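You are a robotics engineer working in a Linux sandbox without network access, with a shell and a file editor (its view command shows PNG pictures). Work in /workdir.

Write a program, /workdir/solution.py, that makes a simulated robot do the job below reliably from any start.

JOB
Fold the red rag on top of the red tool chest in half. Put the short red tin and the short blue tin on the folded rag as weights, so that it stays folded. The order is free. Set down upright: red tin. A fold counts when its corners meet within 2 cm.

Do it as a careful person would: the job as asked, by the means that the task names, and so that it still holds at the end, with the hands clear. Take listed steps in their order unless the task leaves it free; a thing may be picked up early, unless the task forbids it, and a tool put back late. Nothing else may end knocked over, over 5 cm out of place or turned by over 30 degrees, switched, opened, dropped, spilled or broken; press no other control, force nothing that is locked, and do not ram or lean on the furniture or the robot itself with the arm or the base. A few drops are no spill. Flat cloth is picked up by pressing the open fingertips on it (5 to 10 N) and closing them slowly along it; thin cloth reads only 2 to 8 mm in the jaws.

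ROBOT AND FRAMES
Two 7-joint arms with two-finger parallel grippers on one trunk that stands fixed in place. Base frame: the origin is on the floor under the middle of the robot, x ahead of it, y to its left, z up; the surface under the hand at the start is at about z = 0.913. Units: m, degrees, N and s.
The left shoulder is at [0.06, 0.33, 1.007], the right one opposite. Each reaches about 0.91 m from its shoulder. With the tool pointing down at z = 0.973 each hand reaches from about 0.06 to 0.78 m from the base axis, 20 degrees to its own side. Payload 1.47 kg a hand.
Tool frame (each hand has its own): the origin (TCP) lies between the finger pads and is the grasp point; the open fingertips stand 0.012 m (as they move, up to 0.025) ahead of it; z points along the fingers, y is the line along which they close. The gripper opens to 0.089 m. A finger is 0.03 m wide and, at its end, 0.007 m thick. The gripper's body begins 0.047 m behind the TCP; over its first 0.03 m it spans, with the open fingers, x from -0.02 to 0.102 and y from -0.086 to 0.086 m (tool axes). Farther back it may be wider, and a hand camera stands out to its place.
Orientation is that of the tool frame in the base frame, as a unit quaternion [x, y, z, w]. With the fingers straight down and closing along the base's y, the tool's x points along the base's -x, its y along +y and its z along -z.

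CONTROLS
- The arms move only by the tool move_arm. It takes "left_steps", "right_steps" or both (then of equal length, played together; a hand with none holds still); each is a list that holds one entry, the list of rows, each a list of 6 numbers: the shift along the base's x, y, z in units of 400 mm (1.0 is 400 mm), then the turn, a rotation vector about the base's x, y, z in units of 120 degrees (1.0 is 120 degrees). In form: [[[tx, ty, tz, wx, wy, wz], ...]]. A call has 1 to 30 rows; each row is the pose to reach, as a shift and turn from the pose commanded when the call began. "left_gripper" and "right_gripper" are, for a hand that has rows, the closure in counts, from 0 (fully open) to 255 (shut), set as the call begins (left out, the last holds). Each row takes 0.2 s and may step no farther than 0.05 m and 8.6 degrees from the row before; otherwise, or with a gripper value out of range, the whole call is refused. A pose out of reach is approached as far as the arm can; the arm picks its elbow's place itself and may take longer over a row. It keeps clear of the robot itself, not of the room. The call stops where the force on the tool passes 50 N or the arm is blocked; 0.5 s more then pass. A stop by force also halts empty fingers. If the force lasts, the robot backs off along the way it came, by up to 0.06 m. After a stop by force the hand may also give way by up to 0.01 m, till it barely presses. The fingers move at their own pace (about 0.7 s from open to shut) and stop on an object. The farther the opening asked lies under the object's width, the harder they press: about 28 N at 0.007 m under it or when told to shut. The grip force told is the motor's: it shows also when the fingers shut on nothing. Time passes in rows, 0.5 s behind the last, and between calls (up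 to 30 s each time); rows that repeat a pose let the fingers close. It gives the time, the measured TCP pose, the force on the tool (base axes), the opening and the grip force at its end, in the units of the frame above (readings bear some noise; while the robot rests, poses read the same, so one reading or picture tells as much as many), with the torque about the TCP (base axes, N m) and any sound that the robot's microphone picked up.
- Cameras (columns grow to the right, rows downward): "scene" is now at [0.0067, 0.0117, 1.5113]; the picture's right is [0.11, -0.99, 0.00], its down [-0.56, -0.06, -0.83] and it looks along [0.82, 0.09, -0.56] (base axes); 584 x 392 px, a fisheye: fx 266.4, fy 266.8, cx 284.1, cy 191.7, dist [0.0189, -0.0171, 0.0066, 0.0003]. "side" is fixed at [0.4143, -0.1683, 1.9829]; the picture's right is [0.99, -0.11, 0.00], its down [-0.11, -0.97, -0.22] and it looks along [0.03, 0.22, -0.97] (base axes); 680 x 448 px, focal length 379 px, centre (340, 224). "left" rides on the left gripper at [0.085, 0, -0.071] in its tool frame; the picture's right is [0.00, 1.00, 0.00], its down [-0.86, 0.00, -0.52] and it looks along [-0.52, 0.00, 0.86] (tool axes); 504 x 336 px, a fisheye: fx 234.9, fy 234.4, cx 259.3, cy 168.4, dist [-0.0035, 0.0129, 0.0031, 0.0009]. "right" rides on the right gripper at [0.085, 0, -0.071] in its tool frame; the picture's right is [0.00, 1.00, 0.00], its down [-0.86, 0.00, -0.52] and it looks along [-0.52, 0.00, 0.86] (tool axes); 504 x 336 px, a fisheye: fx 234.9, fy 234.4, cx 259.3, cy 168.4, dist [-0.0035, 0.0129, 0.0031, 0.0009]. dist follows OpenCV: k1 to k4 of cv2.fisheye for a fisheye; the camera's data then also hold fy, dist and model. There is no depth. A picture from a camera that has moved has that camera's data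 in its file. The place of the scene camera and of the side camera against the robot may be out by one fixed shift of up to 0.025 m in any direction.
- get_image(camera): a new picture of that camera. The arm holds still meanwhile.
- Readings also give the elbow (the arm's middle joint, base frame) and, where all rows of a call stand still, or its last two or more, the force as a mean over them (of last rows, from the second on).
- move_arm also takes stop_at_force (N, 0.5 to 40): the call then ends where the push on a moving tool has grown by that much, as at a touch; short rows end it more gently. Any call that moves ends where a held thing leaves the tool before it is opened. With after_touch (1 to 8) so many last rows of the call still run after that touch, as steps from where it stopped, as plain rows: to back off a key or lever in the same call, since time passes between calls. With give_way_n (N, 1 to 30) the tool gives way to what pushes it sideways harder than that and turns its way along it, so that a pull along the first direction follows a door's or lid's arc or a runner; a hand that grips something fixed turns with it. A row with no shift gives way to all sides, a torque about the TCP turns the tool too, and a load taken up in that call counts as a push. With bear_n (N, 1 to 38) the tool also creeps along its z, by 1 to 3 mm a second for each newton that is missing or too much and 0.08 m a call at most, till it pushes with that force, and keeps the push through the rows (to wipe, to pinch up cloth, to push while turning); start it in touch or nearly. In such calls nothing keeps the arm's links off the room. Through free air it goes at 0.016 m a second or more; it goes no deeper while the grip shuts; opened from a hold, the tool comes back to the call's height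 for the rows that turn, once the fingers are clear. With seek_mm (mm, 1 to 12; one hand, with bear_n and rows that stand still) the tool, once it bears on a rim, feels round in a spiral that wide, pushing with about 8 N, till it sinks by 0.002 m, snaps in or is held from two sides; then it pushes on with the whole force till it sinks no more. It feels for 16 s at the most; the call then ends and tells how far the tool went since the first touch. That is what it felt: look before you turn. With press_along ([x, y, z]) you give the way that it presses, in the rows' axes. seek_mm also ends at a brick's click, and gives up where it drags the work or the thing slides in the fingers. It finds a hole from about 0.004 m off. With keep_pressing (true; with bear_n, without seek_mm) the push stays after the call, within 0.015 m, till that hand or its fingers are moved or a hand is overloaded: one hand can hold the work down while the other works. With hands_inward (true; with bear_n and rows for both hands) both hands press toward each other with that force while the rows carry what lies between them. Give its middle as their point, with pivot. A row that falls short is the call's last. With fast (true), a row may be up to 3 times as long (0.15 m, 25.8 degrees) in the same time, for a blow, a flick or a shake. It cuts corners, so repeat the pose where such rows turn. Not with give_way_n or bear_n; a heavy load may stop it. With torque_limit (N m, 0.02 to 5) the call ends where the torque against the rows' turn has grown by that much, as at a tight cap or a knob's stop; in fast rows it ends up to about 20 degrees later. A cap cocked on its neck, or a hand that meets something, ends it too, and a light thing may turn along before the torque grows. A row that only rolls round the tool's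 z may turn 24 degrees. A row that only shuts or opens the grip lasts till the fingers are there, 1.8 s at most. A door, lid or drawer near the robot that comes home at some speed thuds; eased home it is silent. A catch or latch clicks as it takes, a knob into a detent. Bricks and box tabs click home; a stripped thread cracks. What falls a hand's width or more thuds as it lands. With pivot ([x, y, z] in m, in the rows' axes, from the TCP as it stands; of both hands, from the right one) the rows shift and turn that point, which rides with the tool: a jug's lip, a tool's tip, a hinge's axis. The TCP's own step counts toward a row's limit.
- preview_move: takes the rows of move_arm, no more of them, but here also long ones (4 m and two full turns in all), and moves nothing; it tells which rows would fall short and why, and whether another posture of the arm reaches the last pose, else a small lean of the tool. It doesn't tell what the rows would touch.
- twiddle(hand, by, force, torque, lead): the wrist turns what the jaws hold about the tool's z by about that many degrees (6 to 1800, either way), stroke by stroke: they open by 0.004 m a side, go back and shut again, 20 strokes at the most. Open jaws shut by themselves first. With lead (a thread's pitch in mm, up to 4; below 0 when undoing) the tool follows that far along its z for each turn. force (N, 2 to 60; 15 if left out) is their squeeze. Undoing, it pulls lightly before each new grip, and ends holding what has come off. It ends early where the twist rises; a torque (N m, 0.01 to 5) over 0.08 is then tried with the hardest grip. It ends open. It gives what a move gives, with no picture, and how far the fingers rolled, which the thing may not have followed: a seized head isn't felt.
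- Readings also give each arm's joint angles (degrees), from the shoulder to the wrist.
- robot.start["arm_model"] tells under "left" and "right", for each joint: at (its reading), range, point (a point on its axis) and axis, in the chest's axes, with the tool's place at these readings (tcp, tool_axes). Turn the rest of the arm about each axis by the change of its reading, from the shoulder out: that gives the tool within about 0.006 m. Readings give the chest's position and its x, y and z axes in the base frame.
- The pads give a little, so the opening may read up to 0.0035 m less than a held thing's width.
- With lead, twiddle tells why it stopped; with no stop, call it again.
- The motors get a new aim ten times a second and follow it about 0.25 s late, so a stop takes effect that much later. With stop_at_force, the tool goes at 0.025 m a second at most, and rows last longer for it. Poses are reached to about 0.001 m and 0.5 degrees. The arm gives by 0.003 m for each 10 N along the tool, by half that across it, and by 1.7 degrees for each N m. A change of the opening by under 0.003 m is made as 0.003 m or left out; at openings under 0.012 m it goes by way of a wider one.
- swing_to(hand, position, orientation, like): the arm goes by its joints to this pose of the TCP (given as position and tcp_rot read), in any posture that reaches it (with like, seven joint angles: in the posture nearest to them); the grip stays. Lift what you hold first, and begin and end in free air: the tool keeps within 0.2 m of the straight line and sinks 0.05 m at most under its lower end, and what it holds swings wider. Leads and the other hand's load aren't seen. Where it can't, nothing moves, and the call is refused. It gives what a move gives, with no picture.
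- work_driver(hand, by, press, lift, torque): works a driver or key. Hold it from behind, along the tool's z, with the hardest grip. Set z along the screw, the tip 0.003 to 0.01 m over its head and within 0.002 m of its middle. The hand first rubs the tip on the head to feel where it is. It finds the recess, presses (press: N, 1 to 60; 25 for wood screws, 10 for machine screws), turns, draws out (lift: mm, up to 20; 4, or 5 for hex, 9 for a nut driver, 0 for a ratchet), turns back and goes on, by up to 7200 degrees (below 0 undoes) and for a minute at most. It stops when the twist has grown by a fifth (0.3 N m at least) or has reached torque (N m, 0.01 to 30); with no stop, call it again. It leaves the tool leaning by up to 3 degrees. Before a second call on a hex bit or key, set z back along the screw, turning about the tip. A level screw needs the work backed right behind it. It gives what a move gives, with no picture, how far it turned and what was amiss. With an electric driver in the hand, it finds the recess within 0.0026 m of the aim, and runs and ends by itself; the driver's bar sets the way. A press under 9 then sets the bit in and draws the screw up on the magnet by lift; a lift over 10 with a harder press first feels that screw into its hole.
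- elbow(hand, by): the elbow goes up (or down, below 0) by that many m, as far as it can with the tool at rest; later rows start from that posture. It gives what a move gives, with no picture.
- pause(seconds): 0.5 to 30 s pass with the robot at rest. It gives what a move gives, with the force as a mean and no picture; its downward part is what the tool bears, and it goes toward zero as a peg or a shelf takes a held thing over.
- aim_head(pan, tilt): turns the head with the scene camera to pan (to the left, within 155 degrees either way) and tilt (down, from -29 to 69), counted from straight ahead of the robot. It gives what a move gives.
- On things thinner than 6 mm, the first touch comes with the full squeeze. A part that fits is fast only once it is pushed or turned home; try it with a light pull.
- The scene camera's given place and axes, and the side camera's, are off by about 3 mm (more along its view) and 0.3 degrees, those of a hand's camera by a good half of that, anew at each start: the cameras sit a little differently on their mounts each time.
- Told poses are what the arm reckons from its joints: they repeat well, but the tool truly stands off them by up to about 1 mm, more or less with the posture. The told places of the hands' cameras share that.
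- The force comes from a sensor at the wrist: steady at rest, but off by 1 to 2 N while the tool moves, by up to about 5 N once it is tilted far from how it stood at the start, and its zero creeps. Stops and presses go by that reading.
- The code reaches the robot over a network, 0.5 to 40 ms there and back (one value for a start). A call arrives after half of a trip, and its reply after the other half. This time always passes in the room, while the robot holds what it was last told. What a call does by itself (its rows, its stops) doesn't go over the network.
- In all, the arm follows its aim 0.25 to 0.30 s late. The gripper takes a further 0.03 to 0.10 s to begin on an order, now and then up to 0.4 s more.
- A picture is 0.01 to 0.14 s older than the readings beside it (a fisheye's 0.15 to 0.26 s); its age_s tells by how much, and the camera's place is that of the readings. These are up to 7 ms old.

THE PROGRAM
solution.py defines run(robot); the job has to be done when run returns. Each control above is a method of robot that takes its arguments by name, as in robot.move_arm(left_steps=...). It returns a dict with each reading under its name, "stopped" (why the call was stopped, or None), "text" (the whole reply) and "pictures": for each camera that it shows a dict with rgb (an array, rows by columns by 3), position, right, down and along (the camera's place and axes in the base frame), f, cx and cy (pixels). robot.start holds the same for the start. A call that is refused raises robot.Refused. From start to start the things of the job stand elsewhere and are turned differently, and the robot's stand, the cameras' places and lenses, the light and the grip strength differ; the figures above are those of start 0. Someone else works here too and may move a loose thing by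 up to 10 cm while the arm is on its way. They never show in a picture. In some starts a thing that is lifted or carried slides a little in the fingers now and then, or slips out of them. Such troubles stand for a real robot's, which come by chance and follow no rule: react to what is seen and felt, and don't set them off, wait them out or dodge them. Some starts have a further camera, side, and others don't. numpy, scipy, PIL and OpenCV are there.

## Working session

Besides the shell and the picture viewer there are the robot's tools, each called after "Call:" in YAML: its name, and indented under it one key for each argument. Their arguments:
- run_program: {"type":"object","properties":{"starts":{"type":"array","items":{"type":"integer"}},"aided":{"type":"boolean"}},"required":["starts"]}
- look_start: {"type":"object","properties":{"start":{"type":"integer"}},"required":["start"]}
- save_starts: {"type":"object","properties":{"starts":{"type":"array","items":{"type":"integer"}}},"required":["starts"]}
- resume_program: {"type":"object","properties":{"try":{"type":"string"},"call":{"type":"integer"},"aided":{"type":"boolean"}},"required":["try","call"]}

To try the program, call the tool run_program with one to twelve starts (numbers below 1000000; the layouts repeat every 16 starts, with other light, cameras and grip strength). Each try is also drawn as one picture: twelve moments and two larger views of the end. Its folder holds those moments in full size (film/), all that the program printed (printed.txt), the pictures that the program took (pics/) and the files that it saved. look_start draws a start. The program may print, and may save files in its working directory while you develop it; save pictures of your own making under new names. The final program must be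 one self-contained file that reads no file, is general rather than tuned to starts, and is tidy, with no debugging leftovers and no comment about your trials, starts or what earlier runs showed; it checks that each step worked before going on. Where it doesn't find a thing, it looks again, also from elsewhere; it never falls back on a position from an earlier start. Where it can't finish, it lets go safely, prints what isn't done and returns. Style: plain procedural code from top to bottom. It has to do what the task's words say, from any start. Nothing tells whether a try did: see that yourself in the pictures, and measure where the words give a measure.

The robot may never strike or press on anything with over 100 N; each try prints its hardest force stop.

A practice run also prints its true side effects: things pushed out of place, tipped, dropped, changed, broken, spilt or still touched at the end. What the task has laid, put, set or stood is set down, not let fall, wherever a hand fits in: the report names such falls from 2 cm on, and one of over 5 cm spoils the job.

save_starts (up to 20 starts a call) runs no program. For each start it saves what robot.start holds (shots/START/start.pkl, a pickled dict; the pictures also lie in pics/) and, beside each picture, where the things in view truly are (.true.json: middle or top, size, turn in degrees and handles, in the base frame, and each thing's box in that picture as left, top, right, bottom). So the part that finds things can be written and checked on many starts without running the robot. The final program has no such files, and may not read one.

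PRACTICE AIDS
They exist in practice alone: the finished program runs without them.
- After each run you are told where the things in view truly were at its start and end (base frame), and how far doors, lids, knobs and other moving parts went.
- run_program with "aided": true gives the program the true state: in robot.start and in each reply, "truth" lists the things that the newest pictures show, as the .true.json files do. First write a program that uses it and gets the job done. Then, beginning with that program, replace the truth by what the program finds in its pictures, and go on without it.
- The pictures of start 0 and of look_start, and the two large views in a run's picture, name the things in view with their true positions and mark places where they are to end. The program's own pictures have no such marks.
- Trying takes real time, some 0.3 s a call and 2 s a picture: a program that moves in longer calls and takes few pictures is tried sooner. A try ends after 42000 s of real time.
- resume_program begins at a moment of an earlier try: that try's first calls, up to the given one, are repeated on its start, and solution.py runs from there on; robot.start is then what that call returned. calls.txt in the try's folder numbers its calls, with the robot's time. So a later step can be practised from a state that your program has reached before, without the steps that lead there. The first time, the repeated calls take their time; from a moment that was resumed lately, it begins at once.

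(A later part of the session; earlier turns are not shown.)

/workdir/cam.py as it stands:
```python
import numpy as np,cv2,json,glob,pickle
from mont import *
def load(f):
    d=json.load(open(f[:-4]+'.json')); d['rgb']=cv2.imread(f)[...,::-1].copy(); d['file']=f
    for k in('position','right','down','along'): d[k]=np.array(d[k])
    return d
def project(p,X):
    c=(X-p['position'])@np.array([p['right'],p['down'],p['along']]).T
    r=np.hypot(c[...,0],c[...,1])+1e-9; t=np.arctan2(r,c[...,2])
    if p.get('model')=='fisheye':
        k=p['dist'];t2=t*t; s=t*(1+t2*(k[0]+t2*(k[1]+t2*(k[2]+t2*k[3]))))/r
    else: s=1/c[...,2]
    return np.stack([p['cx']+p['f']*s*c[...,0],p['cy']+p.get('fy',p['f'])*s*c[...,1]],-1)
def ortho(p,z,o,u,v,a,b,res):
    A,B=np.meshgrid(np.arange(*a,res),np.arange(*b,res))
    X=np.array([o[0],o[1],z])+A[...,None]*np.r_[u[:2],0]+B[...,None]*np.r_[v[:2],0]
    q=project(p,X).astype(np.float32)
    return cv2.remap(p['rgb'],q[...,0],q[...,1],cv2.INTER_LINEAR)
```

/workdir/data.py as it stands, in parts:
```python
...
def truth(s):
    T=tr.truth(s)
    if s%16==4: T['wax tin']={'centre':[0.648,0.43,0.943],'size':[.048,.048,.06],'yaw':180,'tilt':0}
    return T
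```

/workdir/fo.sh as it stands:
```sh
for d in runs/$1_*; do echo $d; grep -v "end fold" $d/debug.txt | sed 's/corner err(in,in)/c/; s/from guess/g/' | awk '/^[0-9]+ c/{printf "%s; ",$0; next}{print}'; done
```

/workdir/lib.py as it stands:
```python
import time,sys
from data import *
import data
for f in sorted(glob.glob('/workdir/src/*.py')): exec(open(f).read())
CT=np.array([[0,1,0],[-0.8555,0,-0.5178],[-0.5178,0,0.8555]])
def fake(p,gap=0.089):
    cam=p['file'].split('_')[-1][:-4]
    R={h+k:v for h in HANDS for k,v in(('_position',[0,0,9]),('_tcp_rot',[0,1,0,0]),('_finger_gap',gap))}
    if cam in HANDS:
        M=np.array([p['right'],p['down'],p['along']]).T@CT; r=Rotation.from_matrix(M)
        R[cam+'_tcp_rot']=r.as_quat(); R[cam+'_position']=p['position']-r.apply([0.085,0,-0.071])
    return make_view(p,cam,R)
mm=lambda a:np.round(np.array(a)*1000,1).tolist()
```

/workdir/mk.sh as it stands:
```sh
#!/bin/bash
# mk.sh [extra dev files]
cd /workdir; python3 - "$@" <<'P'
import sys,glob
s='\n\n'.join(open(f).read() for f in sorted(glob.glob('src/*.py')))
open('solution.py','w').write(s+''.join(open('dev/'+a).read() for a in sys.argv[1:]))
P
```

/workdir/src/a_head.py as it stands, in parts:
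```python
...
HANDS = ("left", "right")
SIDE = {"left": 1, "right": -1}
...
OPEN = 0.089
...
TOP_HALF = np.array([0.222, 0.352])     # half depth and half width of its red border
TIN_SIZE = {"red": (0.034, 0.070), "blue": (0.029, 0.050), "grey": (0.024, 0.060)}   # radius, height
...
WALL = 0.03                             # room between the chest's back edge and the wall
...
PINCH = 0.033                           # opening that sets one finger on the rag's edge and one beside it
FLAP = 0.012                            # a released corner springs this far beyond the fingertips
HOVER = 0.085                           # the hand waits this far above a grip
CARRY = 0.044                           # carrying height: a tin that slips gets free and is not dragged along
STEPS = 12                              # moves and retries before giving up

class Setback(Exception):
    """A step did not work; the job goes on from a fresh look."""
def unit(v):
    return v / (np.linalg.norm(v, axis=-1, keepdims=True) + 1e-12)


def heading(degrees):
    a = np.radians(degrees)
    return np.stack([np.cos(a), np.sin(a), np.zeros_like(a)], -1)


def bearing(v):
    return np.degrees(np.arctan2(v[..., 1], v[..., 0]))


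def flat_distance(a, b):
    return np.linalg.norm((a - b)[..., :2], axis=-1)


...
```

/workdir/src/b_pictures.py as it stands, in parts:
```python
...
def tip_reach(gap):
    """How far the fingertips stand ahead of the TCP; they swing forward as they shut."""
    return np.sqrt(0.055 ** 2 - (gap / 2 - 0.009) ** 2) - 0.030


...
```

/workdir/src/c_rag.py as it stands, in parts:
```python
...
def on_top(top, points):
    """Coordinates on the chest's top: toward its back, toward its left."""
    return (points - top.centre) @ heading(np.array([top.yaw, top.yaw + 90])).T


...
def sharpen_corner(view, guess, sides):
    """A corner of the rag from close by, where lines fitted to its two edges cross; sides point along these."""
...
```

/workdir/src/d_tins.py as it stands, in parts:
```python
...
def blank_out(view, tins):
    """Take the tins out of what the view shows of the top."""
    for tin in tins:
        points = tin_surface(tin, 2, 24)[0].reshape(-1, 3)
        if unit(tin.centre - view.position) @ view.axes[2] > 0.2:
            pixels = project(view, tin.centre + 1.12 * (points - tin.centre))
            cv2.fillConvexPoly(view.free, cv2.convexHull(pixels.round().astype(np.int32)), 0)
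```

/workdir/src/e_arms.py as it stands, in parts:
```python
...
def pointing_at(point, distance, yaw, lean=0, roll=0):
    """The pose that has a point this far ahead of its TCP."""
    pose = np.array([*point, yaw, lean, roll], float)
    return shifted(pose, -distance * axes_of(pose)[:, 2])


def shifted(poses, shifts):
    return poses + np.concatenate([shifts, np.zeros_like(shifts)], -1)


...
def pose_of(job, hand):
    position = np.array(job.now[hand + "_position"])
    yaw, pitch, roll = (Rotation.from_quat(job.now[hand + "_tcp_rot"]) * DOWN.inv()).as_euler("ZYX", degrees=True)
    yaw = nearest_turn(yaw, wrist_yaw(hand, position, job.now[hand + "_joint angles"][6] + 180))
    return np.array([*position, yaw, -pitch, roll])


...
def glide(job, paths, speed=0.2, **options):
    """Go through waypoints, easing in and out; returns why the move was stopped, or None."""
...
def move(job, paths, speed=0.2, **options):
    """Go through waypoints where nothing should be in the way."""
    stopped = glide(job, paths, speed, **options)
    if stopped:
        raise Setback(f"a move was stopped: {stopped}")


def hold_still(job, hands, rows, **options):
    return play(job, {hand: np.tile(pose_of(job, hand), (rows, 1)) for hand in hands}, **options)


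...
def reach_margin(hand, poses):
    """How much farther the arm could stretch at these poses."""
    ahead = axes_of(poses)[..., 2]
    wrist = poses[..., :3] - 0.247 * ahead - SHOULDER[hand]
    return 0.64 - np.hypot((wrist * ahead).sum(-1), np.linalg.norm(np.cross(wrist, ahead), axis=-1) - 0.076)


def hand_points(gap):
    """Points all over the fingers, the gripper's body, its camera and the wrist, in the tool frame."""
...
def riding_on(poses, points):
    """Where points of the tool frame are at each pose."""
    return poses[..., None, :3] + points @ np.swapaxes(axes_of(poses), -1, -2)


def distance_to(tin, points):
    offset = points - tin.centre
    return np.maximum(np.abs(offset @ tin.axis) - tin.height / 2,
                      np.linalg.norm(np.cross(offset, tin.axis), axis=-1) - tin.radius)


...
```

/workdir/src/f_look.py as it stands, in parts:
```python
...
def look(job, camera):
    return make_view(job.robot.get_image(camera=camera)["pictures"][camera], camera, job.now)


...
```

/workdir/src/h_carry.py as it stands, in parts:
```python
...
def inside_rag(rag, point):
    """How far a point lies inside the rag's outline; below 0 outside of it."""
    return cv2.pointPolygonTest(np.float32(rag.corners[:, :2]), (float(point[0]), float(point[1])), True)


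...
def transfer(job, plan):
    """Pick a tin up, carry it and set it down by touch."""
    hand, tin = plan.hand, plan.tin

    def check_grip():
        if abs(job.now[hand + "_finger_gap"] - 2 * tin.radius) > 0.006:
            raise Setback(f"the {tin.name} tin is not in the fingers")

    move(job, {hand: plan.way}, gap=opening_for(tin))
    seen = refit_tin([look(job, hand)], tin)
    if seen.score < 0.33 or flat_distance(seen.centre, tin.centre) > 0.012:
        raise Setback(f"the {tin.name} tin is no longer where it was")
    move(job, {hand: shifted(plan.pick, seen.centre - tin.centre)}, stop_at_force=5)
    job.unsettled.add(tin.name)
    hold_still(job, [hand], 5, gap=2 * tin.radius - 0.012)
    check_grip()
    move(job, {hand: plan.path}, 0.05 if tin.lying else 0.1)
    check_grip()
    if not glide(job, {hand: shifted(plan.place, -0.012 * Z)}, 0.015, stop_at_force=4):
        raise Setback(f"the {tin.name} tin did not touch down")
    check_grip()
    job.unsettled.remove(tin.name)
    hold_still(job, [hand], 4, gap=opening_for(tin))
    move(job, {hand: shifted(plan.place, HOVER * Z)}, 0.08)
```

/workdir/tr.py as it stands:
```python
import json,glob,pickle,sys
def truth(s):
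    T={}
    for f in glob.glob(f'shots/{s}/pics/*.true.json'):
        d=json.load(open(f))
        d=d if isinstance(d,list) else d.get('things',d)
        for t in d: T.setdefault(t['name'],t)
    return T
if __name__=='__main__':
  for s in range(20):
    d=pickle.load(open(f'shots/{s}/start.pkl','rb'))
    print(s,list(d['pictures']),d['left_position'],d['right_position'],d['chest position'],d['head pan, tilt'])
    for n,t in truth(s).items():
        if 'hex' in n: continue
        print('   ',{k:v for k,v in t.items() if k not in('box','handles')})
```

```bash
cd /workdir && sh fo.sh 018
```

```text
runs/018_start13
3 c [2, 3] g [2, 3]; 4 c [0, -1] g [0, -1]; 9 c [-1, 4] g [1, 4]; 10 c [2, 0] g [10, -1]; 10 0.8 L[-69, -2, 72] R[-65, 0, 73] low [-2, 0] [-8, 0]
14 low L[-7, -5, 9] R[0, 1, 9] low [8, -1] [-9, 0]
17 c [-4, 3] g [-12, 2]; 18 c [1, -4] g [-4, -3]; 18 end L[-1, -6, 11] R[-2, -1, 10] low [7, -2] [-4, 0]
runs/018_start14
3 c [1, 5] g [1, 5]; 4 c [0, 1] g [0, 1]; 9 c [0, 5] g [-2, 7]; 10 c [0, 0] g [11, -1]; 10 0.8 L[-73, 0, 75] R[-62, -1, 73] low [2, -2] [-11, -1]
14 low L[-6, -4, 12] R[4, -1, 9] low [13, -2] [-12, 0]
17 c [1, 5] g [-10, 1]; 18 c [-5, -1] g [-13, -1]; 18 end L[-6, -4, 9] R[3, 0, 8] low [14, -3] [-3, -1]
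runs/018_start200
3 c [-2, 3] g [-2, 3]; 4 c [0, 2] g [0, 2]; 9 c [3, 4] g [4, 4]; 10 c [0, 1] g [10, 1]; 10 0.8 L[-71, 0, 71] R[-62, -2, 73] low [-1, -1] [-9, 0]
14 low L[-7, -3, 11] R[2, 0, 9] low [10, -1] [-10, 1]
17 c [6, 3] g [-15, 0]; 18 c [-4, 0] g [-10, 0]; 18 end L[-8, -3, 10] R[3, 0, 9] low [18, -1] [-4, 1]
runs/018_start201
3 c [2, 2] g [2, 2]; 4 c [-1, 2] g [-1, 2]; 9 c [-1, 2] g [1, 3]; 10 c [2, 2] g [10, 0]; 10 0.8 L[-69, 0, 73] R[-64, -1, 73] low [-2, -2] [-8, -1]
14 low L[-7, -4, 13] R[1, 0, 9] low [2, -2] [-8, 0]
17 c [0, 2] g [-3, 0]; 18 c [-3, -1] g [-14, -1]; 18 end L[-7, -5, 10] R[2, -1, 9] low [2, -2] [1, 0]
runs/018_start202
3 c [0, 3] g [0, 3]; 4 c [-1, 2] g [-1, 2]; 9 c [1, 2] g [1, 4]; 10 c [2, 2] g [12, 0]; 10 0.8 L[-71, -2, 73] R[-63, -2, 72] low [-1, -2] [-10, -2]
14 low L[-7, -3, 9] R[-2, -1, 9] low [10, -2] [-10, -1]
17 c [1, 3] g [-17, 2]; 18 c [8, 0] g [5, 0]; 18 end L[-10, -5, 9] R[-2, 0, 11] low [17, -4] [-9, 0]
runs/018_start204
3 c [2, 0] g [2, 0]; 4 c [0, -1] g [0, -1]; 9 c [-1, 0] g [-3, 3]; 10 c [0, -1] g [11, -4]; 10 0.8 L[-73, -2, 72] R[-62, 0, 72] low [2, -3] [-10, -3]
14 low L[-5, -6, 10] R[2, -1, 9] low [14, -2] [-9, 0]
17 c [0, 0] g [-18, 0]; 18 c [-8, -6] g [-9, -2]; 18 end L[-5, -6, 10] R[7, -1, 8] low [21, -2] [-10, 1]
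runs/018_start4
3 c [0, 1] g [0, 1]; 4 c [-2, -1] g [-2, -1]; 9 c [0, 1] g [0, 5]; 10 c [2, -1] g [14, -3]; 10 0.8 L[-72, -1, 72] R[-62, 0, 73] low [0, -3] [-11, -2]
14 low L[-4, -5, 10] R[0, -2, 9] low [11, -3] [-11, -1]
17 c [-1, 2] g [-12, 0]; 18 c [-5, -5] g [-10, -2]; 18 end L[0, -5, 10] R[6, -4, 9] low [11, -3] [-9, 0]
runs/018_start9
3 c [-1, 0] g [-1, 0]; 4 c [0, -2] g [0, -2]; 9 c [2, 1] g [2, 3]; 10 c [1, -2] g [11, -4]; 10 0.8 L[-72, -3, 72] R[-63, 1, 72] low [0, -2] [-10, -2]
14 low L[-5, -5, 10] R[4, -1, 9] low [9, -2] [-10, -1]
17 c [1, 0] g [-19, -2]; 18 c [-7, -5] g [-10, 0]; 18 end L[-9, -5, 9] R[7, -1, 9] low [18, -1] [-8, 2]
```

```bash
cd /workdir
grep -h refit runs/01[13]_*/debug.txt | awk '{printf "%s %s %s%s | ", $3,$4,$5,$6}'; echo; cat t7.py; cat data.py
```

```text
red 0.64 [5,0] | blue 0.64 [4,2] | red 0.66 [3,2] | blue 0.52 [-2,2] | red 0.61 [-2,-1] | red 0.53 [2,-2] | red 0.60 [-3,-1] | red 0.53 [2,-1] | blue 0.53 [5,-3] | red 0.62 [-3,1] | red 0.52 [2,0] | blue 0.56 [6,-2] | red 0.59 [-1,0] | red 0.53 [2,0] | red 0.52 [-1,-2] | red 0.56 [-1,-1] | red 0.59 [0,-4] | red 0.45 [4,-3] | red 0.56 [5,0] | red 0.56 [6,3] | red 0.51 [3,6] | red 0.51 [-1,4] | red 0.46 [-2,3] | red 0.61 [-1,-3] | red 0.50 [0,0] | red 0.09 [-16,5] | red 0.44 [-3,-3] | blue 0.56 [2,-2] | red 0.62 [3,2] | blue 0.50 [-2,1] | blue 0.65 [3,4] | red 0.67 [2,2] | blue 0.62 [-5,1] | blue 0.58 [11,2] | red 0.66 [3,-5] | red 0.59 [-3,-1] | red 0.53 [0,-3] | blue 0.53 [5,-1] | red 0.55 [-2,-1] | red 0.56 [0,-5] | red 0.51 [-1,-1] | red 0.54 [-2,0] | red 0.56 [1,-3] | red 0.58 [4,-1] | red 0.58 [7,1] | red 0.53 [6,4] | red 0.52 [4,7] | red 0.49 [4,2] | red 0.58 [3,2] | red 0.57 [1,0] | red 0.51 [0,1] | red 0.48 [3,-2] | red 0.58 [1,0] | red 0.59 [3,-1] | blue 0.33 [2,2] | blue 0.45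 [-2,1] | red 0.47 [-3,-2] | blue 0.51 [2,-2] | 
exec(open("lib.py").read())
can_follow=lambda *a:True
for s in range(16):
    T=truth(s); job=SimpleNamespace(top=SimpleNamespace(centre=np.array(T["mechanic's chest top"]['top']),yaw=0.),tins={})
    for k,n in(('red','paste tin'),('blue','tips tin'),('grey','wax tin')):
        if n not in T: print('no',n); continue
        ly=T[n]['tilt']>45
        job.tins[k]=SimpleNamespace(name=k,radius=TIN_SIZE[k][0],height=TIN_SIZE[k][1],lying=ly,centre=np.array(T[n]['centre']),axis=heading(T[n]['yaw']-90) if ly else Z)
    c=np.array(T['shop rag']['own_corners']); c[1]=(c[0]+c[1])/2; c[2]=(c[2]+c[3])/2; job.rag=SimpleNamespace(corners=c)
    out=[];t0=time.time()
    def transfer(job,p):
        out.append(f"{p.tin.name} {p.hand[0]} yaw {p.pick[3]:.0f}>{p.place[3]:.0f} lean {p.pick[4]:.0f}>{p.place[4]:.0f} m{p.merit:.3f} lift {mm(p.path[:,2].max()-p.pick[2])}")
        R=axes_of(p.place)@axes_of(p.pick).T; p.tin.centre=p.place[:3]+R@(p.tin.centre-p.pick[:3]); p.tin.axis=R@p.tin.axis; p.tin.lying=abs(p.tin.axis[2])<.5
    for _ in range(5):
        loose=[job.tins[n] for n in WEIGHTS if n in job.tins and not is_weight(job,job.tins[n])]
        if not loose: break
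        try: move_a_tin(job,loose,True)
        except Setback as e: out.append(str(e)); break
    print(s,' | '.join(out),round(time.time()-t0))
from cam import *
import tr
STARTS=[0,1,2,3,4,5,7,9,10,13,14,15]
def views(s): return [load(f) for f in sorted(glob.glob(f'/workdir/runs/010_start{s}/pics/*.png')) if '/000_' not in f]
def start(s): return pickle.load(open(f'/workdir/shots/{s}/start.pkl','rb'))
def truth(s):
    T=tr.truth(s)
    if s%16==4: T['wax tin']={'centre':[0.648,0.43,0.943],'size':[.048,.048,.06],'yaw':180,'tilt':0}
    return T
```

```bash
cd /workdir && cat > src/g_fold.py <<'P'
# ---------------------------------------------------------------- folding

def plan_fold(rag):
    """For each hand, the near corner that it takes, the far corner that it goes to and the way to the other hand."""
    corners = np.roll(rag.corners, -np.argmin((rag.corners + np.roll(rag.corners, -1, 0))[:, 0]), 0)
    onward = unit(corners[2] + corners[3] - corners[0] - corners[1])
    fold = SimpleNamespace(near=dict(zip(HANDS, corners[[0, 1]])), far=dict(zip(HANDS, corners[[3, 2]])), lean=20,
                           onward=onward, inward={hand: SIDE[hand] * np.cross(onward, Z) for hand in HANDS})
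    while fold.lean < 35 and min(reach_margin(*item).min() for item in stroking_poses(fold).items()) < 0.01:
        fold.lean += 5
    return fold


def fold_poses(fold, shares, shifts=0 * Z):
    """Both hands' poses at these shares of the way: over a ridge that keeps the cloth slack, leaning ever more."""
    poses = {}
    for hand in HANDS:
        start, end = fold.near[hand] + 0.0065 * fold.onward, fold.far[hand] - FLAP * fold.onward + 0.02 * Z
        tips = [start + s * (end - start) + min(0.25 * s, 0.3 * (1 - s), 0.11) * Z for s in shares]
        poses[hand] = shifted(np.array([
            pointing_at(tip + INSET * fold.inward[hand], tip_reach(0.01), bearing(fold.onward) + 90 * SIDE[hand],
                        roll=-fold.lean * SIDE[hand] * s) for tip, s in zip(tips, shares)]), shifts)
    return poses


def stroking_poses(fold):
    """The way on and down by which the opened hands' rear fingers lay the released corners over."""
    return fold_poses(fold, [1], np.array([0.026 * fold.onward, 0.032 * fold.onward - 0.005 * Z]))


def hinders_fold(job, tin):
    fold = plan_fold(job.rag)
    poses = np.vstack([*fold_poses(fold, np.linspace(0, 1, 21)).values(), *stroking_poses(fold).values()])
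    room = distance_to(tin, riding_on(poses, hand_points(PINCH))).min()
    return room < 0.006 or inside_rag(job.rag, tin.centre) > -tin.radius - 0.005


def measure_corners(job, fold, corners, onto_rag):
    """Bring a pair of corners up to date with the hands' cameras; returns how many were about where expected."""
    found = 0
    for hand in HANDS:
        view = look(job, hand)
        blank_out(view, job.tins.values())
        corner = sharpen_corner(view, corners[hand], [onto_rag, fold.inward[hand]])
        if corner is not None and flat_distance(corner, corners[hand]) < 0.03:
            corners[hand] = corner
            found += 1
    return found


def fold_rag(job):
    """Pinch up the two near corners, lay them on the two far ones and press them flat."""
    fold = plan_fold(job.rag)

    def pinched():
        return min(job.now[hand + "_finger_gap"] for hand in HANDS) > 0.0008

    move(job, fold_poses(fold, [0], 0.09 * Z), gap=OPEN)
    if measure_corners(job, fold, fold.near, fold.onward) < 2:
        raise Setback("the rag is no longer where it was")
    move(job, fold_poses(fold, [0], 0.005 * Z), gap=PINCH, stop_at_force=8)
    hold_still(job, HANDS, 8, bear_n=7)
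    hold_still(job, HANDS, 8, bear_n=7, gap=0)
    if not pinched():
        raise Setback("a corner of the rag was missed")

    # The lower layer creeps over the mat, so its corners are measured again shortly before the end.
    shares = np.linspace(0.05, 0.8, 16)
    stopped = glide(job, fold_poses(fold, shares), 0.06)
    if stopped or not pinched() or not measure_corners(job, fold, fold.far, -fold.onward):
        reached = flat_distance(fold_poses(fold, shares)["left"], pose_of(job, "left")).argmin()
        move(job, fold_poses(fold, shares[reached::-1]), 0.06)
        raise Setback("the rag slipped while it was folded and has been laid back")
    move(job, fold_poses(fold, [0.9, 1]), 0.06)
    hold_still(job, HANDS, 3, gap=0.022)
    move(job, stroking_poses(fold), 0.03)
    hold_still(job, HANDS, 8, bear_n=6, press_along=[0, 0, -1])
    move(job, fold_poses(fold, [1], np.array([0.032 * fold.onward + 0.02 * Z, 0.08 * Z])), 0.04)
P
python3 - <<'P'
import re
f='/workdir/src/a_head.py'; s=open(f).read()
s=s.replace('''FLAP = 0.012 ''','''INSET = 0.007                           # the fingers pinch this far in from the rag's side: its corner is well held
FLAP = 0.012 ''').replace("STEPS = 12 ","STEPS = 16 ")
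open(f,'w').write(s)
f='/workdir/src/h_carry.py'; s=open(f).read()
s=s.replace("seen.score < 0.33 or flat_distance(seen.centre, tin.centre) > 0.012","seen.score < 0.24 or flat_distance(seen.centre, tin.centre) > 0.016")
open(f,'w').write(s)
P
cat > t8.py <<'P'
exec(open("lib.py").read())
for s in range(16):
    T=truth(s); job=SimpleNamespace(top=SimpleNamespace(centre=np.array(T["mechanic's chest top"]['top']),yaw=0.),tins={})
    for k,n in(('red','paste tin'),('blue','tips tin'),('grey','wax tin')):
        if n not in T: continue
        ly=T[n]['tilt']>45
        job.tins[k]=SimpleNamespace(name=k,radius=TIN_SIZE[k][0],height=TIN_SIZE[k][1],lying=ly,centre=np.array(T[n]['centre']),axis=heading(T[n]['yaw']-90) if ly else Z)
    job.rag=SimpleNamespace(corners=np.array(T['shop rag']['own_corners']))
    fold=plan_fold(job.rag)
    poses = np.vstack([*fold_poses(fold, np.linspace(0, 1, 21)).values(), *stroking_poses(fold).values()])
    P=riding_on(poses, hand_points(PINCH)); 
    S=np.vstack([*stroking_poses(fold).values()]); wall=(TOP_HALF[0]+WALL-on_top(job.top,riding_on(S,hand_points(.022)))[...,0]).min()
    print(s,fold.lean,'reach',mm(min(reach_margin(*i).min() for i in stroking_poses(fold).items())),'wall',mm(wall),{n:(mm(distance_to(t,P).min()),mm(-inside_rag(job.rag,t.centre)-t.radius)) for n,t in job.tins.items()})
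P
python3 t8.py
```

```text
0 20 reach 39.0 wall 12.1 {'red': (75.8, 137.0), 'blue': (255.9, 308.9), 'grey': (215.0, 268.0)}
1 20 reach 50.0 wall 12.1 {'red': (250.0, 303.0), 'blue': (192.8, 252.9), 'grey': (159.1, 213.5)}
2 20 reach 39.0 wall 12.1 {'red': (32.4, 84.1), 'blue': (31.6, 47.2), 'grey': (161.8, 215.4)}
3 20 reach 97.3 wall 12.1 {'red': (28.9, 85.4), 'blue': (9.7, 52.5), 'grey': (147.2, 207.0)}
4 20 reach 24.6 wall 12.1 {'red': (89.1, 142.1), 'blue': (36.1, 90.4), 'grey': (149.0, 207.6)}
5 20 reach 85.4 wall 12.1 {'red': (196.4, 249.4), 'blue': (47.4, 63.8), 'grey': (242.4, 295.4)}
6 20 reach 24.6 wall 12.1 {'red': (26.9, 41.0), 'blue': (145.8, 198.8)}
7 20 reach 49.9 wall 12.2 {'red': (148.4, 201.4), 'blue': (36.4, 88.7), 'grey': (147.5, 208.8)}
8 20 reach 85.4 wall 12.1 {'red': (118.7, 171.4), 'blue': (39.6, 77.9), 'grey': (152.6, 209.5)}
9 20 reach 50.0 wall 12.1 {'red': (80.0, 128.4), 'blue': (123.5, 177.7), 'grey': (142.5, 195.5)}
10 20 reach 69.6 wall 12.2 {'red': (184.1, 237.2), 'blue': (21.2, 63.0), 'grey': (154.7, 207.7)}
11 20 reach 50.0 wall 12.1 {'red': (50.1, 101.6), 'blue': (64.5, 98.2)}
12 20 reach 49.9 wall 12.2 {'red': (102.0, 155.0), 'blue': (156.7, 209.8), 'grey': (218.9, 271.9)}
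13 20 reach 39.0 wall 12.1 {'red': (97.3, 150.3), 'blue': (86.3, 142.1), 'grey': (217.2, 270.2)}
14 20 reach 85.4 wall 12.1 {'red': (23.0, 37.5), 'blue': (177.0, 229.9), 'grey': (220.6, 273.6)}
15 20 reach 24.2 wall 12.2 {'red': (186.8, 239.8), 'blue': (39.1, 84.2), 'grey': (169.1, 222.1)}
```

```bash
cd /workdir && sed -i 's/    move(job, stroking_poses(fold), 0.03)/    glide(job, stroking_poses(fold), 0.025, stop_at_force=8)/' src/g_fold.py && ./mk.sh dbg.py
```

```text
(no output)
```

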